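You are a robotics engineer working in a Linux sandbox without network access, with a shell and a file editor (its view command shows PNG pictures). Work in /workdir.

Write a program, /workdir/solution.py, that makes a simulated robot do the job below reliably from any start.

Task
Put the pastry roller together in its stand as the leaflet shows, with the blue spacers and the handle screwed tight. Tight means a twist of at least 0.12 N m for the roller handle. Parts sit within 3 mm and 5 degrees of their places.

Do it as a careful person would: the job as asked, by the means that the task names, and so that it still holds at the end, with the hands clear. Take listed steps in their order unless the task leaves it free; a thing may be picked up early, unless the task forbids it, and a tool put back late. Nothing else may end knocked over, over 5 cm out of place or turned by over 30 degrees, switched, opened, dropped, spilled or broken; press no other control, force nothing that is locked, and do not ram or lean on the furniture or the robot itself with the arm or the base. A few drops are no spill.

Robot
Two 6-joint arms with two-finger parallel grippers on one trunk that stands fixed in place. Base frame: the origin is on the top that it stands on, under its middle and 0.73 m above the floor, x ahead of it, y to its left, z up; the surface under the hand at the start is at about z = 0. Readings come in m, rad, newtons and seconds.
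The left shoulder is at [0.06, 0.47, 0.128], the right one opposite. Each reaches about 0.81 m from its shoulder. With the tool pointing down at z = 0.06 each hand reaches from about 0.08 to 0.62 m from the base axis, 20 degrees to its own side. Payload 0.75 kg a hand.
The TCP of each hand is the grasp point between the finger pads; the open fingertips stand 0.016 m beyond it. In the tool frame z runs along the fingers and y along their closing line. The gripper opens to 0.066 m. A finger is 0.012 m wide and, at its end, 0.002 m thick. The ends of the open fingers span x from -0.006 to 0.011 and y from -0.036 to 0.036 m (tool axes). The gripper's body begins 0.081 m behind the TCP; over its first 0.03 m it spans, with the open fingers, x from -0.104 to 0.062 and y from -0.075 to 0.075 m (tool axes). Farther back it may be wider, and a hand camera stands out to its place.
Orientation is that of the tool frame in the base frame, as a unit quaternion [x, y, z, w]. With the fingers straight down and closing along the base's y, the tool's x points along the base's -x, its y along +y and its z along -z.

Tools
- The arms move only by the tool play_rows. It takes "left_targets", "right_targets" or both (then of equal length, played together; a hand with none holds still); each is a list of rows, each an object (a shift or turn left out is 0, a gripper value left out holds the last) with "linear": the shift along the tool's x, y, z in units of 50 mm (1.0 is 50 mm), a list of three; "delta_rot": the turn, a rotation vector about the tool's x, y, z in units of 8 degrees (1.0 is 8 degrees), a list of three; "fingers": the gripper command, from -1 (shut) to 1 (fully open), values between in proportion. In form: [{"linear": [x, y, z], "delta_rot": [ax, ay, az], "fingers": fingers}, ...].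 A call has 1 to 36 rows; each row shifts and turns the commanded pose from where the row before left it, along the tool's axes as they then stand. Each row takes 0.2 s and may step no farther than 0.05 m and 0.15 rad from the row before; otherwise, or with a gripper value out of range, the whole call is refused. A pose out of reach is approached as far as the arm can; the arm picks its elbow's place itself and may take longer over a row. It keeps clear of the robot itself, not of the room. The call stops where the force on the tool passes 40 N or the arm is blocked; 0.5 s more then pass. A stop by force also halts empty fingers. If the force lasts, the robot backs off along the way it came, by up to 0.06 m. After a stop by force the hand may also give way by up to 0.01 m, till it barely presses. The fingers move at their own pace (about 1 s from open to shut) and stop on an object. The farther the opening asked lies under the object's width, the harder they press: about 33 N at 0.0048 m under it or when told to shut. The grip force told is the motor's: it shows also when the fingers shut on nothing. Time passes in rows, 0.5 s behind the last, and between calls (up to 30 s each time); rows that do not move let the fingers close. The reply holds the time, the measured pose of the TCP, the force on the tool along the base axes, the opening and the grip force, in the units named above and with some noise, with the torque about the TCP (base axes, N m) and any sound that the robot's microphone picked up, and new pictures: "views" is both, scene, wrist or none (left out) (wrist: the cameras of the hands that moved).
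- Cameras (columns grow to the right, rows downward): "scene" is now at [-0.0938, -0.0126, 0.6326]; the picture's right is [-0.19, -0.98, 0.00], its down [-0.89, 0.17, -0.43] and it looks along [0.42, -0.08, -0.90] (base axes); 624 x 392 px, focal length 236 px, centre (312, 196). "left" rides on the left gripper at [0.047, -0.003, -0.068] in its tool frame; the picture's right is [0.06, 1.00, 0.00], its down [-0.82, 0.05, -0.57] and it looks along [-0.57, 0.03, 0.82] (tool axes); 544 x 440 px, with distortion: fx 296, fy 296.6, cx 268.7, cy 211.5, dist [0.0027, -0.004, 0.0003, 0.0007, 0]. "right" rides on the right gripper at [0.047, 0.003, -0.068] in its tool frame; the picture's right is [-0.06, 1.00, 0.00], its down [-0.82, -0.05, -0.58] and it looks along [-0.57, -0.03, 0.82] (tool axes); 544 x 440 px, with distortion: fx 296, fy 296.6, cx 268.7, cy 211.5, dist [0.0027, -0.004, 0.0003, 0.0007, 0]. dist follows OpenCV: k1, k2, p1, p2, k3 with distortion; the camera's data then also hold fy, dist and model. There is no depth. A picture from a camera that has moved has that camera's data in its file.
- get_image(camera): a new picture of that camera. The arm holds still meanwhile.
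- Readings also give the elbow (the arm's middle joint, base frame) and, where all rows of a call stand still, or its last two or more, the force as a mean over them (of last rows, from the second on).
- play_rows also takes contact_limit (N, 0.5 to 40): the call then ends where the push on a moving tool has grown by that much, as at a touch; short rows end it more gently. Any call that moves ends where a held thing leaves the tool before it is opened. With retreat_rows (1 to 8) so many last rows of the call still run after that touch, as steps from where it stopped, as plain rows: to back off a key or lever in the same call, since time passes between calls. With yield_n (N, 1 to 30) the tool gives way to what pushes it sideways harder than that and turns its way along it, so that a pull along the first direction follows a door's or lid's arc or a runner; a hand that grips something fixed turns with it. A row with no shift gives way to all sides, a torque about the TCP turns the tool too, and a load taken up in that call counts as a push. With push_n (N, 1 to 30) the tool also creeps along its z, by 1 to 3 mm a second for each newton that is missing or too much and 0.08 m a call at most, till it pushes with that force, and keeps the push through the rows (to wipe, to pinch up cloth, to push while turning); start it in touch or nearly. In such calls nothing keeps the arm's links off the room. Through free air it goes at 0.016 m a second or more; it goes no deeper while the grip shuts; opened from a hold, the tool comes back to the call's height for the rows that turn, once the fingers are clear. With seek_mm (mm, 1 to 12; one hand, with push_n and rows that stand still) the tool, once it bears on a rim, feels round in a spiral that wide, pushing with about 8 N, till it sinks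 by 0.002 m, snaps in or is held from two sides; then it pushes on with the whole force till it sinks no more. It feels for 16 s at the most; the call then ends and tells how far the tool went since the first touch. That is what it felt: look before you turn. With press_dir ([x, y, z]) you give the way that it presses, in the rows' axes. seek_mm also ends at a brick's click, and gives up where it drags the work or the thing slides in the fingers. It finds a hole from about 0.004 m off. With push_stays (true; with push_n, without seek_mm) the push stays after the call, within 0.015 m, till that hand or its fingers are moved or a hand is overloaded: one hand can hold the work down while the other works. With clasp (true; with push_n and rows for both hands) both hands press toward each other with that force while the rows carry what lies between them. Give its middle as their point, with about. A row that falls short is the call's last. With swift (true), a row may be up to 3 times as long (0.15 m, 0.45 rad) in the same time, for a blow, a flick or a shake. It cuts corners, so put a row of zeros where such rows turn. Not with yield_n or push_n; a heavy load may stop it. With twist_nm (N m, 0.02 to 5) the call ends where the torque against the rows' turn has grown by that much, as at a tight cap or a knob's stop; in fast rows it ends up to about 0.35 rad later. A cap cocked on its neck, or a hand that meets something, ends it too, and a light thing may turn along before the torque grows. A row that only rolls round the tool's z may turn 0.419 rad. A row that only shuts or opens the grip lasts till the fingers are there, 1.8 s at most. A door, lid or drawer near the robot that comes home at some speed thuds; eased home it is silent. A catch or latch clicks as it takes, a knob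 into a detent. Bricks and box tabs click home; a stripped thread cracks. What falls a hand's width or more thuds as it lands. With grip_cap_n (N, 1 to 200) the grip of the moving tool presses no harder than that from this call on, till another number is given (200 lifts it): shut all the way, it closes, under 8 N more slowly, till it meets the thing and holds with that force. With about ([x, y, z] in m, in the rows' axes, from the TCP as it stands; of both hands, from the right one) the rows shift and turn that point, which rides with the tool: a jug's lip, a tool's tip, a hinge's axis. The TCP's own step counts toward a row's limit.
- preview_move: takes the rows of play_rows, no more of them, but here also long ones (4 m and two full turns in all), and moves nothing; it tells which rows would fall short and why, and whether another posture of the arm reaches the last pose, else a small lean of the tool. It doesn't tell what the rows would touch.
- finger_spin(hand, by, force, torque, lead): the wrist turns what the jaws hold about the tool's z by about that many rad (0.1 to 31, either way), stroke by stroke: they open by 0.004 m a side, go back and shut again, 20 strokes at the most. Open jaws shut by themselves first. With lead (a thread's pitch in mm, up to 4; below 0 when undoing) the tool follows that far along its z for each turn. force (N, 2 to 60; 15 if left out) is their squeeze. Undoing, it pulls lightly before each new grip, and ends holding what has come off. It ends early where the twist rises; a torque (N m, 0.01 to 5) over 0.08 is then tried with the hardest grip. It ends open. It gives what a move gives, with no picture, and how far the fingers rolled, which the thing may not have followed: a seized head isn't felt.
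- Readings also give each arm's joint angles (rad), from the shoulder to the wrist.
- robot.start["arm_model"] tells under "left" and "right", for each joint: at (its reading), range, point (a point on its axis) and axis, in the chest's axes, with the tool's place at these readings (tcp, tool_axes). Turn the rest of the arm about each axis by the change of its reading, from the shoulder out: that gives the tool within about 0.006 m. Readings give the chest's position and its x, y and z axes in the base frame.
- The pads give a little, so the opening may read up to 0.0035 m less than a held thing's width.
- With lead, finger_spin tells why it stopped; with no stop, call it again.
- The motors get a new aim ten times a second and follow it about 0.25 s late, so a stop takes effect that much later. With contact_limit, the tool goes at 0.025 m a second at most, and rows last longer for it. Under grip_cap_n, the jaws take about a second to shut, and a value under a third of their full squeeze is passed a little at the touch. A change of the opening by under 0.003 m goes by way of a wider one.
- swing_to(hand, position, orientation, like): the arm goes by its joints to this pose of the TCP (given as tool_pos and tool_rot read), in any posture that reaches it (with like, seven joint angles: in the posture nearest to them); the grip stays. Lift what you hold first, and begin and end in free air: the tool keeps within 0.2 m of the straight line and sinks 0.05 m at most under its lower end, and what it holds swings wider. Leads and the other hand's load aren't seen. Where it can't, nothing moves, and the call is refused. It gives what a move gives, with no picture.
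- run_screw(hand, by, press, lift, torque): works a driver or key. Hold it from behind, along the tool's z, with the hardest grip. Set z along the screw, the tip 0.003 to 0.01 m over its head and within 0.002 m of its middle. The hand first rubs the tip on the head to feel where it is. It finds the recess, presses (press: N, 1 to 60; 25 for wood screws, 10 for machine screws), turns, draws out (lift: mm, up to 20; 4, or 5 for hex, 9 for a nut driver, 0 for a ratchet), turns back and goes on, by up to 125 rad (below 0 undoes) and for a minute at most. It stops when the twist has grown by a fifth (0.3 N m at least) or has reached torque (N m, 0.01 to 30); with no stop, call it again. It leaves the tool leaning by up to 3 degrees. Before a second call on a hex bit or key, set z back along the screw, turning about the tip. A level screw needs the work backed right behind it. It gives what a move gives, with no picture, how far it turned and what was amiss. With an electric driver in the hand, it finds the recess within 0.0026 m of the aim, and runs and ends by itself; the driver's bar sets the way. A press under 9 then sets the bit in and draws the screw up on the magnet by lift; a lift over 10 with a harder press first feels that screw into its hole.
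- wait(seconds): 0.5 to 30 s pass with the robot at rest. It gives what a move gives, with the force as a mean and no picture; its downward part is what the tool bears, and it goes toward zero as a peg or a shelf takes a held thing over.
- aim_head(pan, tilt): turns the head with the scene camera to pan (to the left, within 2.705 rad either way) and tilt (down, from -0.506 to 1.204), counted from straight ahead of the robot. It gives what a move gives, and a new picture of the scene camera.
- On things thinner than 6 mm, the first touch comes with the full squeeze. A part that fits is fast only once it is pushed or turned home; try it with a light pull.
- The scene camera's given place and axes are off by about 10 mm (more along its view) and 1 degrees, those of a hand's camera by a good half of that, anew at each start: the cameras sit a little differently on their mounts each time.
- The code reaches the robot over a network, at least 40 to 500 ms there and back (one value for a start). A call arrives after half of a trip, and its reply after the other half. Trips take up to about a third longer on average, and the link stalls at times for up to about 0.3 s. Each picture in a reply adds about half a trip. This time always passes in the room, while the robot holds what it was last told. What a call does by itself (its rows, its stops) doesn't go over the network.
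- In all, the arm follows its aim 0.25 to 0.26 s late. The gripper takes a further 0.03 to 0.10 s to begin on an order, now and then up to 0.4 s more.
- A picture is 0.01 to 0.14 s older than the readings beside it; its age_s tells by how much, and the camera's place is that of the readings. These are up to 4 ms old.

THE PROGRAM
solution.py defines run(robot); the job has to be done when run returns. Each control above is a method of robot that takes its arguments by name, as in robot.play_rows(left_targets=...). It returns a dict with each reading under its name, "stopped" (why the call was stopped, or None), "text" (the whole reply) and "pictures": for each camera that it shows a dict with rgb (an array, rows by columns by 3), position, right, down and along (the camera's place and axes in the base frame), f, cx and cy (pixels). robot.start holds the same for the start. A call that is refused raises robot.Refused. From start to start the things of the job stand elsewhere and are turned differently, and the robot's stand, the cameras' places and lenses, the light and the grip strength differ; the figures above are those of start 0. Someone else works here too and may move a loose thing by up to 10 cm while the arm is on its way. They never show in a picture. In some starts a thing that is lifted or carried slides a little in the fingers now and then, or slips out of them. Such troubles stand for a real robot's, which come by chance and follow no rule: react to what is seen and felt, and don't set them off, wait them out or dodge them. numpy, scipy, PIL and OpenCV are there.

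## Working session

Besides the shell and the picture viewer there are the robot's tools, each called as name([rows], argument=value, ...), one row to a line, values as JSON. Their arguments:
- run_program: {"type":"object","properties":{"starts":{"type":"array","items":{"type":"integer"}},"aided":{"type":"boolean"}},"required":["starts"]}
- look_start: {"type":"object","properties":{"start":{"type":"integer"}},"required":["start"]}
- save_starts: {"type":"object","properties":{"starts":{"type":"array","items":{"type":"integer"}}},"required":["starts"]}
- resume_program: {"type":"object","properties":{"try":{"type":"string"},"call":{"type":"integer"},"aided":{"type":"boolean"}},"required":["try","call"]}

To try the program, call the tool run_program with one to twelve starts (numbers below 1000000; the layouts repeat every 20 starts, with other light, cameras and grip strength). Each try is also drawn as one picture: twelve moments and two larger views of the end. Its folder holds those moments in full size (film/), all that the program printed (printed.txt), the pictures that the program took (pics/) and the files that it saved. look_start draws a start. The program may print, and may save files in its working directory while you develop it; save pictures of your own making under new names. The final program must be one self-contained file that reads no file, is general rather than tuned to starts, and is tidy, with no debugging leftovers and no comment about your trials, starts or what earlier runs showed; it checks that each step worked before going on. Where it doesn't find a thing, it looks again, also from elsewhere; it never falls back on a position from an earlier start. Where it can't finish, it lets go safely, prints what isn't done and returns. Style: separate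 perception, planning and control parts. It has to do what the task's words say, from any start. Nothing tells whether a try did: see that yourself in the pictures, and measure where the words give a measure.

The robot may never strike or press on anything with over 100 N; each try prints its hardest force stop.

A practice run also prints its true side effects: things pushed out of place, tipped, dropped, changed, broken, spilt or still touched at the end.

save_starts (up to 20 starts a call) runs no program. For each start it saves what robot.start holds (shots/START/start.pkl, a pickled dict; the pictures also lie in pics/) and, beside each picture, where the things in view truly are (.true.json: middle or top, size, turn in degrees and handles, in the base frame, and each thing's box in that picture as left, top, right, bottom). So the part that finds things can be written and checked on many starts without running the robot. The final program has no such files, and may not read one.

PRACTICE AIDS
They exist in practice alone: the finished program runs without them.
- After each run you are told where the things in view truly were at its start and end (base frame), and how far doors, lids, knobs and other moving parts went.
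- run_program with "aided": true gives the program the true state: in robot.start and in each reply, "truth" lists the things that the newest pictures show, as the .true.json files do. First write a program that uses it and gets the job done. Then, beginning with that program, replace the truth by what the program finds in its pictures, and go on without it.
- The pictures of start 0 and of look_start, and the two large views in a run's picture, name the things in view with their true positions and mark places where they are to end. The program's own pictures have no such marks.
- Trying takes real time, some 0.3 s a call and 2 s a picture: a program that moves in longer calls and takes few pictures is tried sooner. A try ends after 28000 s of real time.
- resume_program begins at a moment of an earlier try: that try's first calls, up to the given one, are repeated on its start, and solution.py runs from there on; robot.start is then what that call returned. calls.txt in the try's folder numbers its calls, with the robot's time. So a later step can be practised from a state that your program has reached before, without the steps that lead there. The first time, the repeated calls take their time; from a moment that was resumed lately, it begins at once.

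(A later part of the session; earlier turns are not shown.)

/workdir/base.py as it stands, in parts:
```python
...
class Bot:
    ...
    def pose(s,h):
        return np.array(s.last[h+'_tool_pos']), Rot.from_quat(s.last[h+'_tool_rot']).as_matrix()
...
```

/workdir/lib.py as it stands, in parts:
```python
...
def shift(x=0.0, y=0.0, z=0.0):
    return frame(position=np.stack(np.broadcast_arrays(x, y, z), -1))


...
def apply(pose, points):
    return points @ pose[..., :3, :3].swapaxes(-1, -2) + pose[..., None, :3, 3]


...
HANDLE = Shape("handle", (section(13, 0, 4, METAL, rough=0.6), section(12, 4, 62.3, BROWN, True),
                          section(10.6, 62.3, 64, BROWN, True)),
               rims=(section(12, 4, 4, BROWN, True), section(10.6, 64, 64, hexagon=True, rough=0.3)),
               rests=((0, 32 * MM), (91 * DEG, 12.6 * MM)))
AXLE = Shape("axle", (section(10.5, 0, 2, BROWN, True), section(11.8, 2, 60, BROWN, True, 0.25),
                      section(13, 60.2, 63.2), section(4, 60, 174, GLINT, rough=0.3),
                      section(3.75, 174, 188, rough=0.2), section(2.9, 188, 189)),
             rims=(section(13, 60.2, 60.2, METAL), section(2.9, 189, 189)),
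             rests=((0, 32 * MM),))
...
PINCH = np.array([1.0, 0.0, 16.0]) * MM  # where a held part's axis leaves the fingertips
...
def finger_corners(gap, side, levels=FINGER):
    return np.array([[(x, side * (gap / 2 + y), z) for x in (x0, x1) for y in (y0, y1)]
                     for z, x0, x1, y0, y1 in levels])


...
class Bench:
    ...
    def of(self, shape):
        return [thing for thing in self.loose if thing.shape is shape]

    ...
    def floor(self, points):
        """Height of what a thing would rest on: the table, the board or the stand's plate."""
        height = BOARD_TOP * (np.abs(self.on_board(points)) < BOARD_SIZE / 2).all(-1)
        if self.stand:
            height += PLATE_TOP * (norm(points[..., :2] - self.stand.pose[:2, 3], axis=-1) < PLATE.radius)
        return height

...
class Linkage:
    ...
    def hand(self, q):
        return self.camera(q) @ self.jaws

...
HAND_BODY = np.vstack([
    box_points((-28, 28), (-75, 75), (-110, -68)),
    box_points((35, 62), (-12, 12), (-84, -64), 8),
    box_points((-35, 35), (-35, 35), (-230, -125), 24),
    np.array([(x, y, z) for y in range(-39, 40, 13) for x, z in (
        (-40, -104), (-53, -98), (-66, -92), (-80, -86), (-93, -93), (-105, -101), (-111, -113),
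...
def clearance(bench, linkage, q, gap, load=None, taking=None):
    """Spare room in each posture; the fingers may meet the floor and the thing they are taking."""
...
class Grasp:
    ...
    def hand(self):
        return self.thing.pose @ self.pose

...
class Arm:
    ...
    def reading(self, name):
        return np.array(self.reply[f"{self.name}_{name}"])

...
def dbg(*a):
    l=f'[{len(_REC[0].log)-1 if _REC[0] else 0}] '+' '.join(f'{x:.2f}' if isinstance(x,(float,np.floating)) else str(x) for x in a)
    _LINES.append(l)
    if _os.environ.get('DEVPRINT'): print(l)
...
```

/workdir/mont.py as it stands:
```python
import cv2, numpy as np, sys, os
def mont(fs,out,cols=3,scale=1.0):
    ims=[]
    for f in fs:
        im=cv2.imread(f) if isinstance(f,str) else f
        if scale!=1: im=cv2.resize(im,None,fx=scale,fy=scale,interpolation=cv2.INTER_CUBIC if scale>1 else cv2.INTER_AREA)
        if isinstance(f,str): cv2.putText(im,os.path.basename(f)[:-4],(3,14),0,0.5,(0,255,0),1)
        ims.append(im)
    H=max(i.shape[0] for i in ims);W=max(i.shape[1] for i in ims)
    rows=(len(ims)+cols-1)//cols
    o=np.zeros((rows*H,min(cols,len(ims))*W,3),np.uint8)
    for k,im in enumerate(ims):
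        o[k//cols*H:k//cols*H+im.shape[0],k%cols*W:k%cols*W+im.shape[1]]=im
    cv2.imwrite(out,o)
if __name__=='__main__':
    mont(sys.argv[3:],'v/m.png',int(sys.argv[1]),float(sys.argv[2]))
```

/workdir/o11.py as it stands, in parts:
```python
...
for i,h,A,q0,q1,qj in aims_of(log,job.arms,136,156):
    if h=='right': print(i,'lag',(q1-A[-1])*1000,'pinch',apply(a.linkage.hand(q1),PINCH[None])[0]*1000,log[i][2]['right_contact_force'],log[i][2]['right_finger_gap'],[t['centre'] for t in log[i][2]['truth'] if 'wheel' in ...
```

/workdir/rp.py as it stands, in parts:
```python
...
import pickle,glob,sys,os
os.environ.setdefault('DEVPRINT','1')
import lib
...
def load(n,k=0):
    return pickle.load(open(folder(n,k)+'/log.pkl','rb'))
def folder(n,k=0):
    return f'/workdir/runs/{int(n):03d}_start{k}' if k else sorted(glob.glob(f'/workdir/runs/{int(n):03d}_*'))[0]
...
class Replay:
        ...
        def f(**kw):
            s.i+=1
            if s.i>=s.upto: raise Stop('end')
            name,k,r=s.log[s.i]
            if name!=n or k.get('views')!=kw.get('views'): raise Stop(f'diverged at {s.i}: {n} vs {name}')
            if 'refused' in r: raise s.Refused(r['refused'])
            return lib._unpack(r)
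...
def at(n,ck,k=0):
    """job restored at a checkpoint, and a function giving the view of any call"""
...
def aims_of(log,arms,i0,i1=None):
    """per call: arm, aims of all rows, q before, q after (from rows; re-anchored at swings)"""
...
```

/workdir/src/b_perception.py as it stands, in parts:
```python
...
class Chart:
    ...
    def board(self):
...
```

run_program(starts=[140,150,154,159,155,158,142,146,141,147,148,151])

```text
start 140: the program ran to its end; ended at 790 s after 329 calls; force stops 0; side effects: none; picture: runs/025_start140/film.png
truly, at the start (base frame, m): roller axle middle [0.28, 0.15, 0.103], turned -70.0 degrees; fluted wheel middle [0.274, -0.146, 0.019], turned -49.0 degrees; blue spacer middle [0.369, 0.19, 0.014], turned -117.0 degrees; fluted wheel middle [0.119, -0.308, 0.019], turned -165.0 degrees; blue spacer middle [0.111, 0.081, 0.014], turned -42.0 degrees; fluted wheel middle [0.067, -0.147, 0.014], turned -113.0 degrees; blue spacer middle [0.106, 0.006, 0.014], turned 45.0 degrees; fluted wheel middle [0.235, -0.33, 0.019], turned -48.0 degrees; roller handle middle [0.394, -0.084, 0.041], turned -85.0 degrees; roller leaflet middle [0.52, 0.0, 0.133], turned -90.0 degrees; roller stand middle [0.23, 0.0, 0.034], turned -90.0 degrees; roller board middle [0.25, 0.0, 0.02], turned -90.0 degrees; red spacer middle [0.31, 0.245, 0.019], turned -90.0 degrees; red spacer middle [0.22, 0.3, 0.019], turned -90.0 degrees; red spacer middle [0.19, 0.183, 0.019], turned -90.0 degrees
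truly, at the end (base frame, m): fluted wheel middle [0.23, 0.0, 0.099], turned -138.0 degrees; fluted wheel middle [0.23, 0.0, 0.129], turned 38.0 degrees; fluted wheel middle [0.23, 0.0, 0.189], turned 98.0 degrees; fluted wheel middle [0.23, 0.0, 0.159], turned 167.0 degrees; roller handle middle [0.23, 0.0, 0.232], turned -15.0 degrees; red spacer middle [0.22, 0.3, 0.019], turned -90.0 degrees; red spacer middle [0.31, 0.245, 0.019], turned -90.0 degrees; red spacer middle [0.19, 0.183, 0.019], turned -90.0 degrees; blue tray middle [0.395, -0.83, 0.013], turned -90.0 degrees
The pastry roller is put together, and its handle is tight.
real 1297 cpu 87 mem 269

start 150: the program ran to its end; ended at 834 s after 356 calls; force stops 0; side effects: none; picture: runs/025_start150/film.png
truly, at the start (base frame, m): roller axle middle [0.33, 0.2, 0.103], turned -70.0 degrees; fluted wheel middle [0.248, -0.13, 0.019], turned 150.0 degrees; blue spacer middle [0.26, 0.156, 0.014], turned 177.0 degrees; fluted wheel middle [0.391, -0.059, 0.019], turned -75.0 degrees; blue spacer middle [0.124, 0.282, 0.011], turned 120.0 degrees; fluted wheel middle [0.134, -0.158, 0.019], turned 45.0 degrees; blue spacer middle [0.238, 0.29, 0.014], turned 41.0 degrees; fluted wheel middle [0.399, -0.203, 0.019], turned 112.0 degrees; roller handle middle [0.327, -0.272, 0.041], turned -112.0 degrees; red spacer middle [0.27, 0.35, 0.019], turned -90.0 degrees; red spacer middle [0.36, 0.295, 0.019], turned -90.0 degrees; red spacer middle [0.24, 0.233, 0.019], turned -90.0 degrees; blue tray middle [0.445, -0.78, 0.013], turned -90.0 degrees; roller stand middle [0.28, 0.05, 0.034], turned -90.0 degrees; roller board middle [0.3, 0.05, 0.02], turned -90.0 degrees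; roller leaflet middle [0.57, 0.05, 0.133], turned -90.0 degrees
truly, at the end (base frame, m): fluted wheel middle [0.28, 0.05, 0.129], turned 35.0 degrees; fluted wheel middle [0.28, 0.05, 0.099], turned -87.0 degrees; fluted wheel middle [0.28, 0.05, 0.159], turned -70.0 degrees; fluted wheel middle [0.28, 0.05, 0.189], turned 178.0 degrees; roller handle middle [0.28, 0.05, 0.232], turned -132.0 degrees; red spacer middle [0.27, 0.35, 0.019], turned -90.0 degrees; red spacer middle [0.36, 0.295, 0.019], turned -90.0 degrees; red spacer middle [0.24, 0.233, 0.019], turned -90.0 degrees; blue tray middle [0.445, -0.78, 0.013], turned -90.0 degrees
The pastry roller is put together, and its handle is tight.
real 1435 cpu 76 mem 274

start 154: the program ran to its end; ended at 683 s after 314 calls; force stops 0; side effects: none; picture: runs/025_start154/film.png
truly, at the start (base frame, m): roller axle middle [0.38, 0.05, 0.103], turned -70.0 degrees; fluted wheel middle [0.251, -0.424, 0.019], turned -128.0 degrees; blue spacer middle [0.185, 0.006, 0.014], turned 167.0 degrees; fluted wheel middle [0.127, -0.206, 0.01], turned 137.0 degrees; blue spacer middle [0.198, 0.131, 0.014], turned 1.0 degrees; fluted wheel middle [0.374, -0.437, 0.019], turned 88.0 degrees; blue spacer middle [0.224, 0.018, 0.014], turned -88.0 degrees; fluted wheel middle [0.371, -0.289, 0.019], turned -29.0 degrees; roller handle middle [0.476, -0.123, 0.041], turned -2.0 degrees; roller stand middle [0.33, -0.1, 0.034], turned -90.0 degrees; roller board middle [0.35, -0.1, 0.02], turned -90.0 degrees; red spacer middle [0.29, 0.083, 0.019], turned -90.0 degrees; red spacer middle [0.41, 0.145, 0.019], turned -90.0 degrees; red spacer middle [0.32, 0.2, 0.019], turned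 -90.0 degrees; roller leaflet middle [0.62, -0.1, 0.133], turned -90.0 degrees
truly, at the end (base frame, m): roller axle middle [0.33, -0.1, 0.119], turned -34.0 degrees; fluted wheel middle [0.33, -0.1, 0.159], turned -22.0 degrees; blue spacer middle [0.33, -0.1, 0.144], turned 146.0 degrees; fluted wheel middle [0.33, -0.1, 0.129], turned 2.0 degrees; fluted wheel middle [0.33, -0.1, 0.189], turned 152.0 degrees; blue spacer middle [0.33, -0.1, 0.114], turned -93.0 degrees; fluted wheel middle [0.33, -0.1, 0.099], turned 20.0 degrees; roller handle middle [0.33, -0.1, 0.232], turned 105.0 degrees; red spacer middle [0.32, 0.2, 0.019], turned -90.0 degrees; red spacer middle [0.41, 0.145, 0.019], turned -90.0 degrees
The pastry roller is put together, and its handle is tight.
real 1255 cpu 67 mem 266

start 159: the program ran to its end; ended at 1055 s after 441 calls; force stops 2, the hardest at 46 N; side effects: none; picture: runs/025_start159/film.png
truly, at the start (base frame, m): roller axle middle [0.33, 0.1, 0.103], turned -70.0 degrees; fluted wheel middle [0.193, -0.212, 0.019], turned 81.0 degrees; blue spacer middle [0.32, -0.177, 0.014], turned -40.0 degrees; fluted wheel middle [0.191, -0.358, 0.019], turned 50.0 degrees; blue spacer middle [0.428, 0.07, 0.014], turned -88.0 degrees; fluted wheel middle [0.156, -0.095, 0.019], turned 159.0 degrees; blue spacer middle [0.41, 0.15, 0.014], turned -26.0 degrees; fluted wheel middle [0.333, -0.342, 0.019], turned 13.0 degrees; roller handle middle [0.096, -0.199, 0.013], turned -4.0 degrees; red spacer middle [0.36, 0.195, 0.019], turned -90.0 degrees; red spacer middle [0.24, 0.133, 0.019], turned -90.0 degrees; roller stand middle [0.28, -0.05, 0.034], turned -90.0 degrees; roller board middle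 [0.3, -0.05, 0.02], turned -90.0 degrees; red spacer middle [0.27, 0.25, 0.019], turned -90.0 degrees; roller leaflet middle [0.574, -0.049, 0.133], turned -91.0 degrees
truly, at the end (base frame, m): roller axle middle [0.28, -0.05, 0.119], turned -35.0 degrees; fluted wheel middle [0.279, -0.05, 0.129], turned 98.0 degrees; fluted wheel middle [0.279, -0.05, 0.189], turned -105.0 degrees; fluted wheel middle [0.279, -0.05, 0.099], turned 56.0 degrees; fluted wheel middle [0.279, -0.05, 0.159], turned 89.0 degrees; roller handle middle [0.28, -0.05, 0.232], turned 87.0 degrees; red spacer middle [0.27, 0.25, 0.019], turned -90.0 degrees; red spacer middle [0.36, 0.195, 0.019], turned -90.0 degrees; red spacer middle [0.24, 0.133, 0.019], turned -90.0 degrees
Trying again, as stopped in row 6 (right hand): the force on the tool passed its limit at 40 N (the readings are from after the stop); the commanded pose is now the measured one.
Trying again, as stopped in row 2 (right hand): the force on the tool passed its limit at 46 N (the readings are from after the stop); the commanded pose is now the measured one.
The pastry roller is put together, and its handle is tight.
real 1495 cpu 90 mem 266

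start 155: the program ran to its end; ended at 945 s after 367 calls; force stops 0; side effects: none; picture: runs/025_start155/film.png
truly, at the start (base frame, m): roller axle middle [0.33, 0.15, 0.103], turned -70.0 degrees; fluted wheel middle [0.413, -0.003, 0.019], turned 17.0 degrees; blue spacer middle [0.181, -0.038, 0.014], turned 113.0 degrees; fluted wheel middle [0.169, -0.282, 0.019], turned -55.0 degrees; blue spacer middle [0.174, 0.091, 0.014], turned 18.0 degrees; fluted wheel middle [0.273, -0.134, 0.019], turned 165.0 degrees; blue spacer middle [0.368, 0.299, 0.014], turned -177.0 degrees; fluted wheel middle [0.177, -0.134, 0.019], turned -92.0 degrees; roller handle middle [0.408, -0.276, 0.041], turned 73.0 degrees; red spacer middle [0.24, 0.183, 0.019], turned -90.0 degrees; red spacer middle [0.36, 0.245, 0.019], turned -90.0 degrees; roller stand middle [0.28, 0.0, 0.034], turned -90.0 degrees; roller board middle [0.3, 0.0, 0.02], turned -90.0 degrees; red spacer middle [0.27, 0.3, 0.019], turned -90.0 degrees; roller leaflet middle [0.57, 0.0, 0.133], turned -90.0 degrees
truly, at the end (base frame, m): fluted wheel middle [0.28, 0.003, 0.099], turned -8.0 degrees; fluted wheel middle [0.281, 0.003, 0.189], turned 177.0 degrees; fluted wheel middle [0.28, 0.003, 0.159], turned 69.0 degrees; fluted wheel middle [0.28, 0.003, 0.129], turned -97.0 degrees; roller handle middle [0.281, 0.003, 0.232], turned 36.0 degrees; red spacer middle [0.27, 0.3, 0.019], turned -90.0 degrees; red spacer middle [0.36, 0.245, 0.019], turned -90.0 degrees; red spacer middle [0.24, 0.183, 0.019], turned -90.0 degrees
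The pastry roller is put together, and its handle is tight.
real 1420 cpu 80 mem 272

start 158: the program ran to its end; ended at 804 s after 338 calls; force stops 0; side effects: none; picture: runs/025_start158/film.png
truly, at the start (base frame, m): roller axle middle [0.33, 0.1, 0.103], turned -70.0 degrees; fluted wheel middle [0.225, -0.19, 0.019], turned -90.0 degrees; blue spacer middle [0.214, 0.245, 0.014], turned -127.0 degrees; fluted wheel middle [0.141, -0.21, 0.019], turned -143.0 degrees; blue spacer middle [0.137, -0.096, 0.014], turned -112.0 degrees; fluted wheel middle [0.227, -0.357, 0.019], turned -170.0 degrees; blue spacer middle [0.401, 0.178, 0.014], turned -112.0 degrees; fluted wheel middle [0.314, -0.183, 0.019], turned 9.0 degrees; roller handle middle [0.395, -0.2, 0.041], turned 165.0 degrees; roller stand middle [0.28, -0.05, 0.034], turned -90.0 degrees; roller board middle [0.3, -0.05, 0.02], turned -90.0 degrees; red spacer middle [0.36, 0.195, 0.019], turned -90.0 degrees; red spacer middle [0.24, 0.133, 0.019], turned -90.0 degrees; red spacer middle [0.27, 0.25, 0.019], turned -90.0 degrees; roller leaflet middle [0.57, -0.05, 0.133], turned -90.0 degrees
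truly, at the end (base frame, m): roller axle middle [0.28, -0.05, 0.119], turned -35.0 degrees; fluted wheel middle [0.28, -0.05, 0.129], turned -76.0 degrees; blue spacer middle [0.279, -0.05, 0.174], turned -75.0 degrees; fluted wheel middle [0.28, -0.05, 0.159], turned 82.0 degrees; fluted wheel middle [0.279, -0.05, 0.189], turned 33.0 degrees; fluted wheel middle [0.28, -0.05, 0.099], turned 57.0 degrees; roller handle middle [0.28, -0.05, 0.232], turned 165.0 degrees; red spacer middle [0.27, 0.25, 0.019], turned -90.0 degrees; red spacer middle [0.36, 0.195, 0.019], turned -90.0 degrees
Trying again, as the blue spacer is not where it was.
The pastry roller is put together, and its handle is tight.
real 1369 cpu 76 mem 260

start 142: the program ran to its end; ended at 833 s after 324 calls; force stops 0; side effects: none; picture: runs/025_start142/film.png
truly, at the start (base frame, m): roller axle middle [0.33, 0.2, 0.103], turned -70.0 degrees; fluted wheel middle [0.42, 0.061, 0.019], turned -75.0 degrees; blue spacer middle [0.141, -0.06, 0.014], turned -85.0 degrees; fluted wheel middle [0.135, -0.169, 0.019], turned 62.0 degrees; blue spacer middle [0.145, 0.001, 0.014], turned 77.0 degrees; fluted wheel middle [0.216, 0.165, 0.019], turned 78.0 degrees; blue spacer middle [0.395, 0.12, 0.014], turned 2.0 degrees; fluted wheel middle [0.346, -0.264, 0.019], turned -66.0 degrees; roller handle middle [0.428, -0.248, 0.041], turned 68.0 degrees; red spacer middle [0.24, 0.233, 0.019], turned -90.0 degrees; roller stand middle [0.28, 0.05, 0.034], turned -90.0 degrees; roller board middle [0.3, 0.05, 0.02], turned -90.0 degrees; red spacer middle [0.36, 0.295, 0.019], turned -90.0 degrees; red spacer middle [0.27, 0.35, 0.019], turned -90.0 degrees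; roller leaflet middle [0.57, 0.05, 0.133], turned -90.0 degrees
truly, at the end (base frame, m): roller axle middle [0.28, 0.05, 0.119], turned -95.0 degrees; fluted wheel middle [0.28, 0.05, 0.129], turned -100.0 degrees; fluted wheel middle [0.28, 0.05, 0.159], turned -43.0 degrees; fluted wheel middle [0.28, 0.05, 0.099], turned 116.0 degrees; fluted wheel middle [0.28, 0.05, 0.189], turned -11.0 degrees; roller handle middle [0.28, 0.05, 0.232], turned 95.0 degrees; red spacer middle [0.27, 0.35, 0.019], turned -90.0 degrees; red spacer middle [0.36, 0.295, 0.019], turned -90.0 degrees; red spacer middle [0.24, 0.233, 0.019], turned -90.0 degrees; blue tray middle [0.445, -0.78, 0.013], turned -90.0 degrees
The pastry roller is put together, and its handle is tight.
real 1376 cpu 64 mem 276

start 146: the program ran to its end; ended at 739 s after 322 calls; force stops 0; side effects: none; picture: runs/025_start146/film.png
truly, at the start (base frame, m): roller axle middle [0.33, 0.15, 0.103], turned -70.0 degrees; fluted wheel middle [0.132, -0.196, 0.019], turned 99.0 degrees; blue spacer middle [0.438, -0.095, 0.014], turned 61.0 degrees; fluted wheel middle [0.244, -0.3, 0.019], turned 173.0 degrees; blue spacer middle [0.182, 0.269, 0.014], turned -152.0 degrees; fluted wheel middle [0.16, -0.009, 0.019], turned 41.0 degrees; blue spacer middle [0.146, 0.105, 0.014], turned 136.0 degrees; fluted wheel middle [0.427, -0.177, 0.019], turned 179.0 degrees; roller handle middle [0.426, -0.278, 0.041], turned 170.0 degrees; red spacer middle [0.24, 0.183, 0.019], turned -90.0 degrees; red spacer middle [0.36, 0.245, 0.019], turned -90.0 degrees; roller stand middle [0.28, 0.0, 0.034], turned -90.0 degrees; roller board middle [0.3, 0.0, 0.02], turned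 -90.0 degrees; red spacer middle [0.27, 0.3, 0.019], turned -90.0 degrees; roller leaflet middle [0.57, 0.0, 0.133], turned -90.0 degrees
truly, at the end (base frame, m): roller axle middle [0.28, 0.0, 0.119], turned -35.0 degrees; fluted wheel middle [0.281, 0.0, 0.159], turned -21.0 degrees; fluted wheel middle [0.28, 0.0, 0.189], turned 50.0 degrees; fluted wheel middle [0.28, 0.0, 0.099], turned -51.0 degrees; fluted wheel middle [0.28, 0.0, 0.129], turned -135.0 degrees; roller handle middle [0.28, 0.0, 0.232], turned -145.0 degrees; red spacer middle [0.27, 0.3, 0.019], turned -90.0 degrees; red spacer middle [0.36, 0.245, 0.019], turned -90.0 degrees; red spacer middle [0.24, 0.183, 0.019], turned -90.0 degrees; blue tray middle [0.445, -0.83, 0.013], turned -90.0 degrees
The pastry roller is put together, and its handle is tight.
real 1292 cpu 67 mem 266

start 141: the program ran to its end; ended at 762 s after 316 calls; force stops 0; side effects: none; picture: runs/025_start141/film.png
truly, at the start (base frame, m): roller axle middle [0.38, 0.15, 0.103], turned -70.0 degrees; fluted wheel middle [0.459, 0.072, 0.019], turned 42.0 degrees; blue spacer middle [0.307, -0.113, 0.014], turned 59.0 degrees; fluted wheel middle [0.201, -0.185, 0.019], turned -5.0 degrees; blue spacer middle [0.426, 0.19, 0.014], turned -28.0 degrees; fluted wheel middle [0.313, -0.274, 0.019], turned 81.0 degrees; blue spacer middle [0.193, 0.099, 0.014], turned 23.0 degrees; fluted wheel middle [0.454, -0.034, 0.019], turned 107.0 degrees; roller handle middle [0.443, -0.143, 0.041], turned -21.0 degrees; red spacer middle [0.29, 0.183, 0.019], turned -90.0 degrees; roller stand middle [0.33, 0.0, 0.034], turned -90.0 degrees; roller board middle [0.35, 0.0, 0.02], turned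 -90.0 degrees; red spacer middle [0.41, 0.245, 0.019], turned -90.0 degrees; red spacer middle [0.32, 0.3, 0.019], turned -90.0 degrees; roller leaflet middle [0.62, 0.0, 0.133], turned -90.0 degrees
truly, at the end (base frame, m): roller axle middle [0.33, 0.0, 0.119], turned -35.0 degrees; fluted wheel middle [0.33, 0.0, 0.129], turned 26.0 degrees; fluted wheel middle [0.33, 0.0, 0.159], turned -131.0 degrees; blue spacer middle [0.33, 0.0, 0.174], turned -34.0 degrees; fluted wheel middle [0.33, 0.0, 0.189], turned -15.0 degrees; fluted wheel middle [0.33, 0.0, 0.099], turned 86.0 degrees; roller handle middle [0.33, 0.0, 0.232], turned -35.0 degrees; red spacer middle [0.32, 0.3, 0.019], turned -90.0 degrees; red spacer middle [0.41, 0.245, 0.019], turned -90.0 degrees; red spacer middle [0.29, 0.183, 0.019], turned -90.0 degrees
The pastry roller is put together, and its handle is tight.
real 1328 cpu 71 mem 264

start 147: the program ran to its end; ended at 745 s after 311 calls; force stops 0; side effects: none; picture: runs/025_start147/film.png
truly, at the start (base frame, m): roller axle middle [0.33, 0.1, 0.103], turned -70.0 degrees; fluted wheel middle [0.268, -0.215, 0.019], turned -100.0 degrees; blue spacer middle [0.157, -0.153, 0.014], turned 76.0 degrees; fluted wheel middle [0.144, -0.322, 0.019], turned 10.0 degrees; blue spacer middle [0.258, 0.177, 0.014], turned -117.0 degrees; fluted wheel middle [0.419, -0.015, 0.019], turned -169.0 degrees; blue spacer middle [0.337, 0.15, 0.014], turned 146.0 degrees; fluted wheel middle [0.369, -0.336, 0.019], turned 154.0 degrees; roller handle middle [0.332, -0.218, 0.041], turned -164.0 degrees; roller stand middle [0.28, -0.05, 0.034], turned -90.0 degrees; roller board middle [0.3, -0.05, 0.02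], turned -90.0 degrees; red spacer middle [0.36, 0.195, 0.019], turned -90.0 degrees; red spacer middle [0.24, 0.133, 0.019], turned -90.0 degrees; red spacer middle [0.27, 0.25, 0.019], turned -90.0 degrees; roller leaflet middle [0.57, -0.05, 0.133], turned -90.0 degrees
truly, at the end (base frame, m): roller axle middle [0.28, -0.05, 0.119], turned -35.0 degrees; fluted wheel middle [0.28, -0.05, 0.129], turned -75.0 degrees; fluted wheel middle [0.279, -0.05, 0.189], turned -145.0 degrees; blue spacer middle [0.28, -0.05, 0.174], turned -62.0 degrees; fluted wheel middle [0.28, -0.05, 0.099], turned 128.0 degrees; fluted wheel middle [0.28, -0.05, 0.159], turned 92.0 degrees; roller handle middle [0.28, -0.05, 0.232], turned 156.0 degrees; red spacer middle [0.27, 0.25, 0.019], turned -90.0 degrees; red spacer middle [0.36, 0.195, 0.019], turned -90.0 degrees; red spacer middle [0.24, 0.133, 0.019], turned -90.0 degrees
The pastry roller is put together, and its handle is tight.
real 1256 cpu 67 mem 266

start 148: the program ran to its end; ended at 872 s after 347 calls; force stops 0; side effects: none; picture: runs/025_start148/film.png
truly, at the start (base frame, m): roller axle middle [0.33, 0.15, 0.103], turned -70.0 degrees; fluted wheel middle [0.131, -0.243, 0.019], turned -118.0 degrees; blue spacer middle [0.428, 0.144, 0.014], turned 39.0 degrees; fluted wheel middle [0.183, -0.142, 0.019], turned -104.0 degrees; blue spacer middle [0.145, 0.01, 0.014], turned 161.0 degrees; fluted wheel middle [0.4, -0.08, 0.019], turned -52.0 degrees; blue spacer middle [0.318, 0.277, 0.014], turned -4.0 degrees; fluted wheel middle [0.333, -0.315, 0.019], turned -27.0 degrees; roller handle middle [0.437, 0.014, 0.041], turned 133.0 degrees; roller stand middle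 [0.28, 0.0, 0.034], turned -90.0 degrees; roller board middle [0.3, 0.0, 0.02], turned -90.0 degrees; red spacer middle [0.24, 0.183, 0.019], turned -90.0 degrees; roller leaflet middle [0.57, 0.0, 0.133], turned -90.0 degrees; red spacer middle [0.27, 0.3, 0.019], turned -90.0 degrees; red spacer middle [0.36, 0.245, 0.019], turned -90.0 degrees
truly, at the end (base frame, m): roller axle middle [0.28, 0.0, 0.119], turned -95.0 degrees; fluted wheel middle [0.28, 0.0, 0.159], turned 102.0 degrees; fluted wheel middle [0.28, -0.001, 0.129], turned 132.0 degrees; fluted wheel middle [0.28, -0.001, 0.099], turned -109.0 degrees; fluted wheel middle [0.28, 0.0, 0.189], turned -111.0 degrees; roller handle middle [0.28, 0.0, 0.232], turned 85.0 degrees; red spacer middle [0.27, 0.3, 0.019], turned -90.0 degrees; red spacer middle [0.36, 0.245, 0.019], turned -90.0 degrees; red spacer middle [0.24, 0.183, 0.019], turned -90.0 degrees; blue tray middle [0.445, -0.83, 0.013], turned -90.0 degrees
The pastry roller is put together, and its handle is tight.
real 1362 cpu 66 mem 267

start 151: the program ran to its end; ended at 784 s after 326 calls; force stops 0; side effects: none; picture: runs/025_start151/film.png
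truly, at the start (base frame, m): roller axle middle [0.33, 0.1, 0.103], turned -70.0 degrees; fluted wheel middle [0.358, -0.331, 0.019], turned -84.0 degrees; blue spacer middle [0.16, -0.03, 0.014], turned -101.0 degrees; fluted wheel middle [0.227, -0.383, 0.019], turned 88.0 degrees; blue spacer middle [0.144, 0.096, 0.014], turned 158.0 degrees; fluted wheel middle [0.406, 0.102, 0.019], turned -94.0 degrees; blue spacer middle [0.246, 0.188, 0.014], turned -111.0 degrees; fluted wheel middle [0.32, -0.178, 0.019], turned 152.0 degrees; roller handle middle [0.159, -0.196, 0.041], turned 127.0 degrees; roller stand middle [0.28, -0.05, 0.034], turned -90.0 degrees; roller board middle [0.3, -0.05, 0.02], turned -90.0 degrees; roller leaflet middle [0.575, -0.101, 0.133], turned -90.0 degrees; red spacer middle [0.36, 0.195, 0.019], turned -90.0 degrees; red spacer middle [0.27, 0.25, 0.019], turned -90.0 degrees; red spacer middle [0.24, 0.133, 0.019], turned -90.0 degrees
truly, at the end (base frame, m): roller axle middle [0.28, -0.05, 0.119], turned -95.0 degrees; fluted wheel middle [0.28, -0.05, 0.159], turned -8.0 degrees; fluted wheel middle [0.28, -0.05, 0.189], turned -66.0 degrees; fluted wheel middle [0.28, -0.05, 0.129], turned 151.0 degrees; blue spacer middle [0.28, -0.05, 0.174], turned -74.0 degrees; fluted wheel middle [0.28, -0.05, 0.099], turned 60.0 degrees; roller handle middle [0.28, -0.05, 0.232], turned 35.0 degrees; red spacer middle [0.27, 0.25, 0.019], turned -90.0 degrees; red spacer middle [0.36, 0.195, 0.019], turned -90.0 degrees; red spacer middle [0.24, 0.133, 0.019], turned -90.0 degrees
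The pastry roller is put together, and its handle is tight.
real 1290 cpu 68 mem 264
```

```bash
cd /workdir && cp final_v1.py solution.py; awk '/add_part 8/{on=1} on' runs/025_start159/dbg.txt | grep -v " find \|stock [^h]\|stroke" | sed 's/  */ /g' | cut -c1-125 | head -48
```

```text
[303] CHECKPOINT add_part 8 real 1142 t 709
[303] fetch handle right True [ 99.04 -202.95 12.29] 91.34 tilt -55.00 44.00 [ 1.76 0.39 2.01 -0.53 1.42 -1.26]
[305] again handle 0.93 [ 0.98 0.71 0.49 1.19 -1.71 0. ]
[307] again handle 0.88 [-0.48 -0.25 0.13 -1.44 2.3 -0. ]
[317] STOPPED stopped in row 6 (right hand): the force on the tool passed its limit at 40 N (the readings are from after the 
[317] SETBACK stopped in row 6 (right hand): the force on the tool passed its limit at 40 N (the readings are from after the 
[320] stand 0.86 [-0.06 0.17 0. 0. 0. 0. ]
[320] stock handle [ 98.79 -203.8 11.8 ] 95.65 -0.43
[327] stock handle [ 98.99 -202.9 12.25] 91.23 -0.31
[327] fetch handle right True [ 98.99 -202.9 12.25] 91.23 tilt -55.00 44.00 [ 1.76 0.39 2.01 -0.53 1.42 -1.27]
[330] again handle 0.81 [ 0.58 0.83 0.43 0.56 -0.08 -0. ]
[332] again handle 0.86 [ 0.04 -0.13 0.13 -0.54 0.63 -0. ]
[340] STOPPED stopped in row 2 (right hand): the force on the tool passed its limit at 46 N (the readings are from after the 
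[340] SETBACK stopped in row 2 (right hand): the force on the tool passed its limit at 46 N (the readings are from after the 
[343] stand 0.86 [ 0.61 -0.11 0. 0. 0. 0. ]
[343] stock handle [ 98.97 -202.76 13.12] 93.04 -0.28
[360] stand 0.91 [-0.92 0.09 0. 0. 0. 0. ]
[360] stock handle [ 99.3 -202.97 11.66] 89.31 176.12
[366] stock handle [ 98.92 -202.61 11.75] 90.36 2.84
[366] fetch handle right True [ 98.92 -202.61 11.75] 90.36 tilt -85.00 44.00 [ 1.48 0.33 1.95 -0.15 1.38 -1.61]
[368] again handle 0.74 [-3.57 -1.75 -2.7 0.13 0.9 -0. ]
[370] again handle 0.77 [ 1.24 1.02 0.36 0.61 -1.48 0. ]
[375] settle 5 [ 0.77 -0.8 1.01]
[376] gap 23.20 30.2
[378] load 0.60 [ 2.49 1.62 6.23 -0.11 3.6 -0.66] gap 23.20
[380] load 0.65 [ 0.76 0.31 -2.41 0.87 -1.93 -0.79] gap 23.20
[382] load 0.67 [-0.42 -0.16 -0.31 0.13 0.12 -0.68] gap 23.20
[382] tip 0.46 [-0.19 -1.49 0.24]
[384] load 0.61 [ 0.95 0.3 0.06 0.2 -0.92 -0.5 ] gap 23.20
[388] settle 4 [-0.19 0.95 -0.46]
[389] down 3.00 [-0.68 -1.39 -3.05 -0.09 0.05 -0.22] [0.8 2.1 3.5]
[390] down 8.00 [-0.73 1. -7.29 -0.06 -0.04 0.02] [2.1 1.1 3.7]
[391] down 13.00 [-0.04 1.67 -8.7 -0.51 -0.34 0.06] [-2.8 -2.4 5. ]
[394] in place handle 0.89 [ 0.3 0.85 -0.93 0.04 -0.23 -0.83] 0.00
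[394] CHECKPOINT add_part 9 real 1347 t 951
[396] in place handle 0.65 [-1.5 -1.04 0.8 -0.39 1.2 4.77] 0.00
[399] in place handle 0.72 [-0.15 0.05 -0.09 -0.4 0.84 -1.49] 0.00
[402] settle 3 [ 0.18 -0.32 -1.98]
[416] STOPPED stopped in row 7 (right hand): the torque grew by the amount asked; the commanded pose is now the measured one
[418] in place handle 0.76 [ 0.89 -0.83 0.34 -0.65 -0.11 1.28] 0.00
[424] settle 3 [-1.11 0.08 -1.24]
[436] tighten 0 [0. 0. 0.2 0.24 0.25 0.24 0.22 0.25 0.32 0.52] 23.10 28.9
[440] in place handle 0.64 [-0.6 0.46 -0.22 0.18 1.13 48.28] 0.00
[440] CHECKPOINT screw_handle 9 real 1494 t 1050
[441] CHECKPOINT clear_hands 9 real 1496 t 1055
```

```bash
cd /workdir && cat > st.py <<'E'
"""st.py run: per start, offers per part, top force, twists"""
import os;os.environ['DEVPRINT']=''
from rp import *
import re
n=int(sys.argv[1])
for d in sorted(glob.glob(f'runs/{n:03d}_*')):
    s=int(d.split('start')[1]);log=load(n,s);offers=[0];tw=''
    for l in open(d+'/dbg.txt'):
        if ' down 3.00' in l: offers[-1]+=1
        if 'CHECKPOINT add' in l: offers.append(0)
        if ' tighten' in l: tw+=' '+str(max(map(float,l[l.index('[',3)+1:l.index(']',8)].split())))
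    F=[(round(max(norm(r[2].get(h+'_contact_force',0)) for h in ('left','right'))),i) for i,r in enumerate(log)]
    print(s,''.join(map(str,offers[:-1])),sorted(F)[-3:],tw)
E
python3 st.py 25
```

```text
140 111111111 [(27, 12), (30, 24), (31, 23)]  0.4
141 111111111 [(30, 301), (31, 261), (34, 258)]  0.4
142 111111111 [(27, 43), (28, 24), (28, 25)]  0.39
146 111111111 [(26, 23), (27, 22), (27, 282)]  0.33
147 111111111 [(25, 10), (25, 16), (25, 17)]  0.42
148 111122111 [(29, 336), (32, 26), (33, 25)]  0.42
150 111111113 [(29, 284), (29, 295), (29, 297)]  0.47
151 111111111 [(23, 43), (25, 38), (27, 37)]  0.45
154 111111111 [(25, 32), (26, 39), (27, 38)]  0.47
155 211111211 [(27, 360), (28, 25), (30, 323)]  0.41
158 111121111 [(24, 24), (24, 28), (24, 170)]  0.4
159 211131111 [(33, 315), (35, 339), (36, 316)]  0.52
```

```bash
cd /workdir && export OMP_NUM_THREADS=1 && python3 - <<'E'
import os;os.environ['DEVPRINT']=''
from rp import *
np.set_printoptions(precision=0,suppress=True,linewidth=200)
job,view,log=at(25,303,159);a=job.arms[1];b=job.bench;H=b.of(HANDLE)[0]
print(H.pose[:3,3]*1000,b.board.pose[:3,3]*1000)
for i,h,Aim,q0,q1,qr in aims_of(log,job.arms,303,318):
    if i<306: continue
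    a.reply=log[i][2];P=apply(a.hand,HAND_BODY);k=(P[:,2]-b.floor(P)).argmin()
    print(i,'pinch',apply(a.hand,PINCH[None])[0]*1000,'q-aim',(q1-Aim[-1])*1000,'F',a.reading('contact_force'),'T',a.reading('torque')*100,'clear %.0f'%(clearance(b,a.linkage,q1[None],a.gap,taking=H)[0]*1000))
print(a.hand[:3,:3]*100,HAND_BODY[k]*1000,P[k]*1000)
print(apply(a.hand,finger_corners(a.gap,1)[0])*1000,apply(a.hand,finger_corners(a.gap,-1)[0])*1000)
E
for s in 155 159; do awk '/add_part 1 /{exit} /CHECKPOINT survey/{on=1} on' runs/025_start$s/dbg.txt | sed 's/  */ /g' | cut -c1-105 | grep -v "again\|gap [0-9. ]*$^"; done
```

```text
[ 131. -205.   13.] [303. -54.   9.]
306 pinch [ 111. -203.   14.] q-aim [ 9.  0. -9.  6.  7.  2.] F [-7.  8. 12.] T [ -3.   7. -12.] clear 4
307 pinch [ 111. -203.   14.] q-aim [ 11.   2. -10.   4.  10.   1.] F [-7.  8. 12.] T [ -3.   4. -11.] clear 4
308 pinch [ 111. -203.   14.] q-aim [ 10. -12. -10.   2.  -1.  -0.] F [-6.  8. 13.] T [34. 28.  6.] clear 4
309 pinch [ 111. -203.   14.] q-aim [ 23. -22. -10.   1.  -2.   6.] F [-11.   3.  19.] T [47. 35. 10.] clear 4
310 pinch [ 111. -203.   14.] q-aim [ 28. -32. -11.   3.  -2.   5.] F [-12.   2.  23.] T [66. 38. 30.] clear 4
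311 pinch [ 111. -203.   14.] q-aim [ 28. -34. -12.   4.  -0.   3.] F [-15.   2.  24.] T [42. 26. 19.] clear 4
312 pinch [ 111. -203.   14.] q-aim [ 29. -35. -12.   4.  -0.   3.] F [-14.   2.  24.] T [46. 29. 21.] clear 4
313 pinch [ 111. -203.   14.] q-aim [ 29. -34. -12.   4.  -0.   3.] F [-14.   2.  25.] T [52. 34. 20.] clear 4
314 pinch [ 111. -203.   14.] q-aim [ 27. -33. -15.   6.   2.  -1.] F [-16.   8.  26.] T [47. 32. 10.] clear 4
315 pinch [ 111. -203.   14.] q-aim [ 29. -35. -14.   5.   0.  -1.] F [-17.   6.  27.] T [52. 34. 11.] clear 4
316 pinch [ 112. -202.   14.] q-aim [ 23. -26. -23.  12.   9.   4.] F [-18.  15.  27.] T [21. 19. -4.] clear 4
317 pinch [ 112. -203.   15.] q-aim [ 32. -29. -23.   6.  18.   8.] F [-3. -1.  4.] T [22.  6. 22.] clear 4
[[ 82.  -7.  57.]
 [ 23. -87. -44.]
 [ 53.  49. -69.]] [-105.  -39. -101.] [ -39. -142.   21.]
[[ 107. -223.   24.]
 [ 107. -224.   25.]
 [ 116. -221.   30.]
 [ 116. -222.   30.]] [[ 111. -184.    2.]
 [ 111. -182.    1.]
 [ 119. -182.    7.]
 [ 119. -180.    6.]]
[47] CHECKPOINT survey 0 real 368 t 197
[47] fetch axle left True [326.84 139.48 103.67] 0.03 tilt -33.00 28.00 [-0.7 0.05 2.07 -0.58 0.69 1.23]
[57] settle 5 [-1.21 1.14 -0.42]
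[58] gap 7.20 33.5
[60] load 0.68 [-0.29 0.92 -0.69 1.27 0.73 0.32] gap 7.20
[62] load 0.68 [ 0.47 -1.02 -2.24 0.55 0.21 -0.53] gap 7.20
[62] stand 0.62 [-0.21 -0.04 0. 0. 0. 0.48]
[64] load 0.70 [-0.26 -0.01 -0.05 0.25 0.13 -0.29] gap 7.20
[66] settle 2 [ 0.45 -0.23 -1.03]
[67] down 3.00 [-0.68 -2.43 -1.6 -0.4 0. -0.22] [-0.4 -2. 4.9]
[68] down 8.00 [ 1.07 -2.06 -6.41 -0.35 -0.48 -0.3 ] [-0.1 1.5 4.5]
[69] down 16.00 [ 0.84 -2.81 -12.22 -0.49 -0.18 -0.34] [ 1.7 -1.9 7.4]
[70] down 30.00 [ 1.69 -5.54 -22.47 -1.19 -0.54 -0.27] [ 2.4 -2.7 10.3]
[71] load 0.53 [-3.91 9.57 2.25 4.79 2.48 -3.52] gap 7.20
[74] load 0.80 [ 1.64 -2.77 -1.86 0.22 -0.15 -1.69] gap 7.20
[76] load 0.70 [ 0.72 -0.65 -0.66 0.36 -0.07 1.58] gap 7.20
[76] stand 0.56 [1.97 1.76 0. 0. 0. 0.82]
[76] stand 0.57 [2.02 1.9 0. 0. 0. 0.6 ]
[76] stand 0.56 [2.02 1.88 0. 0. 0. 0.51]
[78] load 0.79 [-0.94 1.22 2.78 -5.53 -2.56 0.99] gap 7.20
[83] settle 5 [-0.57 -0.21 -0.57]
[84] down 3.00 [ 0.22 0.85 -3.63 0.2 -0.11 -0.24] [ 0.1 -3.1 4.7]
[85] down 8.00 [ 0.28 0.18 -8.52 0.03 -0.05 0.04] [ 0.6 -3.3 5. ]
[86] down 16.00 [ 0.81 0.21 -15.06 -0.06 -0.04 -0.06] [ 0.8 -3.6 3.9]
[87] down 30.00 [ 0.47 0.17 -30.73 0.03 -0.21 0.01] [-0.2 -4.2 4.3]
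[88] down 38.00 [ 0.91 -0.6 -34.29 -0.03 -0.45 -0.43] [-0.9 1.9 6.1]
[91] in place axle 0.87 [ 0.48 -0.67 -0.39 -0.19 -0.1 -0.14] 0.00
[54] CHECKPOINT survey 0 real 339 t 195
[54] fetch axle left True [332.5 95.5 103.88] 0.03 tilt -33.00 28.00 [-0.75 0.15 1.93 -0.66 0.72 1.22]
[62] settle 3 [1.04 0.88 0.09]
[63] gap 6.80 29.9
[65] load 0.60 [ 1.14 -3.68 -1.66 -1.85 -0.25 -2.81] gap 6.80
[67] load 0.70 [ 0.99 -1.44 -0.53 -0.62 -0.65 1.19] gap 6.80
[67] stand 0.66 [-0.88 -0.57 0. 0. 0. -0.33]
[69] load 0.69 [ 1.29 -2.43 -0.68 -1.81 -0.77 -0.34] gap 6.80
[71] settle 2 [-0.32 0.54 -0.45]
[72] down 3.00 [ 2.78 0.48 -3.68 0.12 -0.23 0.47] [ 3.2 -11. 9.7]
[73] down 8.00 [ 2.44 -1.29 -3.73 -0.37 -0.41 0.06] [ 5.7 -9.5 11.4]
[74] down 16.00 [ 1.68 -4.12 -3.92 -1.51 -0.11 -0.13] [ 4.9 -9.1 16.6]
[75] load 0.59 [ 1.01 2.24 -0.57 2.37 -0.34 -1.65] gap 6.80
[78] load 0.63 [-0.86 0.46 0.45 -0.15 0.42 1.28] gap 6.80
[80] load 0.73 [-1.28 4.53 0.25 3.15 0.82 1.46] gap 6.80
[80] stand 0.62 [ 0.43 0.15 0. 0. 0. -0.34]
[82] load 0.66 [-0.15 -0.32 1.29 -1.24 -0.17 -2.26] gap 6.80
[84] settle 2 [ 0.49 0.62 -2.09]
[85] down 3.00 [-1.11 -1.21 -2.33 -0.18 0.1 0.23] [-0.2 -3.3 4.5]
[86] down 8.00 [ 1.97 -2.33 -5.98 -0.41 0.07 0.21] [ 2.5 -5. 5. ]
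[87] down 16.00 [ 2.02 -2.63 -13.76 -0.37 -0.18 0.27] [ 2.8 -4.6 4.8]
[88] down 30.00 [ 2.03 -3.13 -24.8 -0.71 -0.35 0.11] [ 3.9 -3.4 7. ]
[89] down 38.00 [ 1.84 -4.42 -31.02 -0.97 -0. 0.31] [0.8 6.4 4.2]
[92] in place axle 0.81 [ 1.13 -2.03 -0.03 0.42 0.18 -8.11] 0.00
```

```bash
cd /workdir && export OMP_NUM_THREADS=1 && python3 st.py 19 | cut -d' ' -f1,2 | tr '\n' ' '; echo; python3 - <<'E'
import os;os.environ['DEVPRINT']=''
from rp import *
import re,collections
tot=0;out=[]
for d in sorted(glob.glob('runs/02[45]_*')):
    n,s=map(int,re.findall(r'\d+',d));log=load(n,s)
    for l in open(d+'/dbg.txt'):
        m=re.match(r'\[(\d+)\] settle (\d+) \[(.*)\]',l)
        if not m: continue
        c,k=int(m[1]),int(m[2]);k+=k==11;tot+=1
        if k<2: continue
        h='left' if 'left_targets' in log[c][1] else 'right'
        P=np.array([log[i][2][h+'_tool_pos'] for i in range(c-k,c+1)]);mv=norm(np.diff(P,axis=0),axis=1)*1000
        F=np.array([log[i][2][h+'_contact_force'] for i in range(c-k,c+1)])
        still=mv<.35
        if (still[1:]&still[:-1]).any() or k>=10: out.append('%d:%d mv %s Fz %s miss %s'%(s,c,' '.join('%.1f'%x for x in mv),' '.join('%.0f'%x for x in F[::2,2]),np.round(np.fromstring(m[3],sep=' '),1)))
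print(tot,len(out));print('\n'.join(out[:26]))
E
```

```text
488 11
125:304 mv 0.1 9.6 1.9 5.6 4.1 1.2 4.0 1.4 4.0 2.1 3.2 3.2 Fz -11 20 16 4 -2 -1 -0 miss [ 0.4  0.8 -2.4]
125:325 mv 13.4 5.9 3.8 3.3 3.8 3.8 3.2 5.3 3.9 3.6 2.0 2.8 Fz -0 8 8 8 9 4 -2 miss [ 0.3  2.4 -9.2]
125:406 mv 2.9 2.3 2.5 1.5 1.2 1.0 6.9 8.8 2.7 6.9 10.0 1.7 Fz 7 9 16 16 16 14 18 miss [ 2.7 -0.9  3.3]
125:569 mv 4.4 10.2 3.1 8.8 4.3 4.1 6.9 9.7 3.8 6.8 7.8 1.3 Fz 1 15 16 21 17 15 19 miss [ 0.4 -1.6  5.8]
133:65 mv 8.9 1.9 17.3 20.7 3.9 1.1 22.2 23.4 4.4 2.5 21.4 22.8 Fz -0 18 18 25 20 19 16 miss [ 2.1 -3.1  6.7]
133:375 mv 5.5 1.7 1.2 1.3 3.4 3.3 3.4 4.4 8.1 4.1 Fz 3 9 12 13 14 20 miss [ 1.4 -1.6  1.8]
134:397 mv 6.8 3.1 0.4 0.1 0.2 0.2 0.2 0.1 0.1 0.0 0.2 0.2 Fz 4 16 16 17 16 16 16 miss [-0.  1.  6.]
137:196 mv 5.2 0.7 0.1 0.1 Fz 3 6 5 miss [-1.1 -1.3 -0.2]
137:360 mv 4.4 0.6 1.4 1.3 2.2 1.4 0.5 5.4 5.6 2.5 3.1 7.8 Fz 5 12 12 21 22 25 24 miss [-7.   1.   2.8]
138:93 mv 2.4 4.8 1.0 2.9 2.7 9.1 4.6 2.8 1.4 6.8 2.9 8.7 Fz 6 8 13 11 14 14 16 miss [-4.   4.5  3.9]
146:107 mv 5.3 0.1 0.2 Fz 4 6 miss [-1.2 -0.2 -0.4]Traceback (most recent call last):
  File "/workdir/st.py", line 7, in <module>
    s=int(d.split('start')[1]);log=load(n,s);offers=[0];tw=''
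                                   ~~~~^^^^^
  File "/workdir/rp.py", line 8, in load
    return pickle.load(open(folder(n,k)+'/log.pkl','rb'))
                       ~~~~^^^^^^^^^^^^^^^^^^^^^^^^^^^^^
FileNotFoundError: [Errno 2] No such file or directory: '/workdir/runs/019_start23/log.pkl'
```

```bash
cd /workdir && export OMP_NUM_THREADS=1 && awk '/add_part 1 /{exit} /CHECKPOINT survey/{on=1} on' runs/024_start133/dbg.txt | sed 's/  */ /g' | cut -c1-115 | head -8; python3 - <<'E'
import os;os.environ['DEVPRINT']=''
from rp import *
np.set_printoptions(precision=0,suppress=True,linewidth=200)
ck=min(int(f.split('_')[-1][:-4]) for f in glob.glob(folder(24,133)+'/ck_*'))
job,view,log=at(24,ck,133);a=job.arms[0];ax=job.bench.of(AXLE)[0]
for i,h,Aim,q0,q1,qr in aims_of(log,job.arms,ck,67):
    if i<52: continue
    a=job.arms[h=='right'];a.reply=log[i][2];T=[t for t in log[i][2]['truth'] if 'axle' in t['name']][0]
    print(i,'q-aim',(q1-Aim[-1])*1000,'F',a.reading('contact_force'),np.array(T['centre'])*1000,T['tilt'],'tip',(inv(a.hand)@ax.pose@shift(z=.189))[:3,3]*1000,apply(a.hand,PINCH[None])[0]*1000)
E
for d in runs/02[45]_*; do awk '/CHECKPOINT survey/{on=1} on && /settle/{printf "%s ",$3; exit}' $d/dbg.txt; done; echo; for d in runs/02[013]_*; do awk '/CHECKPOINT survey/{on=1} on && /settle/{printf "%s ",$3; exit}' $d/dbg.txt; done
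```

```text
[48] CHECKPOINT survey 0 real 267 t 167
[48] fetch axle left True [381.39 146.85 103.54] 0.08 tilt -33.00 28.00 [-0.62 0.13 1.97 -0.6 0.67 1.08]
[51] again axle 0.83 [ 1.08 2.29 0.11 2.9 -1.63 2. ]
[53] again axle 0.95 [ 1.21 2.18 -0.29 3.63 -2.4 2. ]
[65] settle 11 [ 2.12 -3.06 6.68]
[65] MISCHIEF {0: 'drop', 8: np.str_('drop'), 1: 'drop', 2: 'drop'}
[66] gap 7.10 30.6
[68] load 0.79 [-2.72 -0.94 -1.75 -1. 2.42 -1.14] gap 7.10
52 q-aim [ 2. -4. 21. -5. -1.  9.] F [-10.   8.  -0.] [380. 150. 103.] 0 tip [-54.  -0. -79.] [382. 147.  88.]
53 q-aim [ 2. -3. 20. -4. -1.  9.] F [-10.   6.  -0.] [380. 150. 103.] 0 tip [-53.  -1. -79.] [383. 147.  88.]
54 q-aim [ -4. -13.  -6. -13.  -9.  -2.] F [ 1. -2. 14.] [381. 152. 103.] 1 tip [-40.  -1. -83.] [385. 140.  91.]
55 q-aim [ -3. -15. -14. -12.  -2.   1.] F [ 7. -5. 18.] [380. 150. 103.] 0 tip [-40.  -1. -85.] [384. 140.  89.]
56 q-aim [-3. -5.  5.  7. -0. -4.] F [ 2. -0.  6.] [380. 150. 103.] 0 tip [-50.   1. -97.] [379. 148.  74.]
57 q-aim [ -6. -14. -11.  -4.  -3.  -3.] F [ 6. -6. 18.] [381. 151. 103.] 1 tip [-37.   1. -84.] [384. 137.  92.]
58 q-aim [ -3. -28.  -7.  -9. -10.   5.] F [ 4. -4. 22.] [381. 153. 104.] 2 tip [-41.  -0. -82.] [384. 141.  92.]
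59 q-aim [ -4. -28. -15. -11.  -7.   4.] F [ 8. -6. 25.] [381. 153. 104.] 2 tip [-40.  -0. -83.] [384. 140.  92.]
60 q-aim [-2.  2. -2.  0. -1. -1.] F [ 1. -1.  5.] [378. 150. 103.] 1 tip [ -51.    0. -100.] [379. 147.  71.]
61 q-aim [ -4. -19. -12.  -7.  -7.   2.] F [ 7. -7. 20.] [382. 153. 104.] 2 tip [-38.  -0. -82.] [385. 139.  92.]
62 q-aim [ -2. -28.  -8.  -8.  -7.   4.] F [ 3. -4. 20.] [381. 152. 103.] 1 tip [-42.   1. -84.] [383. 142.  90.]
63 q-aim [ -1. -24. -17.  -9.  -5.   7.] F [ 2. -3. 19.] [382. 151. 103.] 1 tip [-40.  -0. -84.] [385. 140.  90.]
64 q-aim [-0. -6.  6.  1.  0. -1.] F [ 0. -2.  4.] [377. 146. 104.] 3 tip [-52.   2. -99.] [377. 149.  71.]
65 q-aim [ -4. -18. -10.  -7.  -5.   2.] F [ 0. -2. 16.] [381. 151. 103.] 1 tip [-38.   0. -84.] [385. 139.  91.]
66 q-aim [ -3. -18. -10.  -6.  -5.   0.] F [-0. -1. 14.] [381. 152. 103.] 1 tip [-39.  -0. -84.] [385. 139.  91.]
4 2 4 3 4 11 1 2 1 1 1 1 1 2 2 2 3 2 1 5 2 3 
2 3 1 6 2 4 2 2 2 1 7 3 11 1 1 1 3 11 2 2 11 5 4 8 3 4 2 2 1 2 
```

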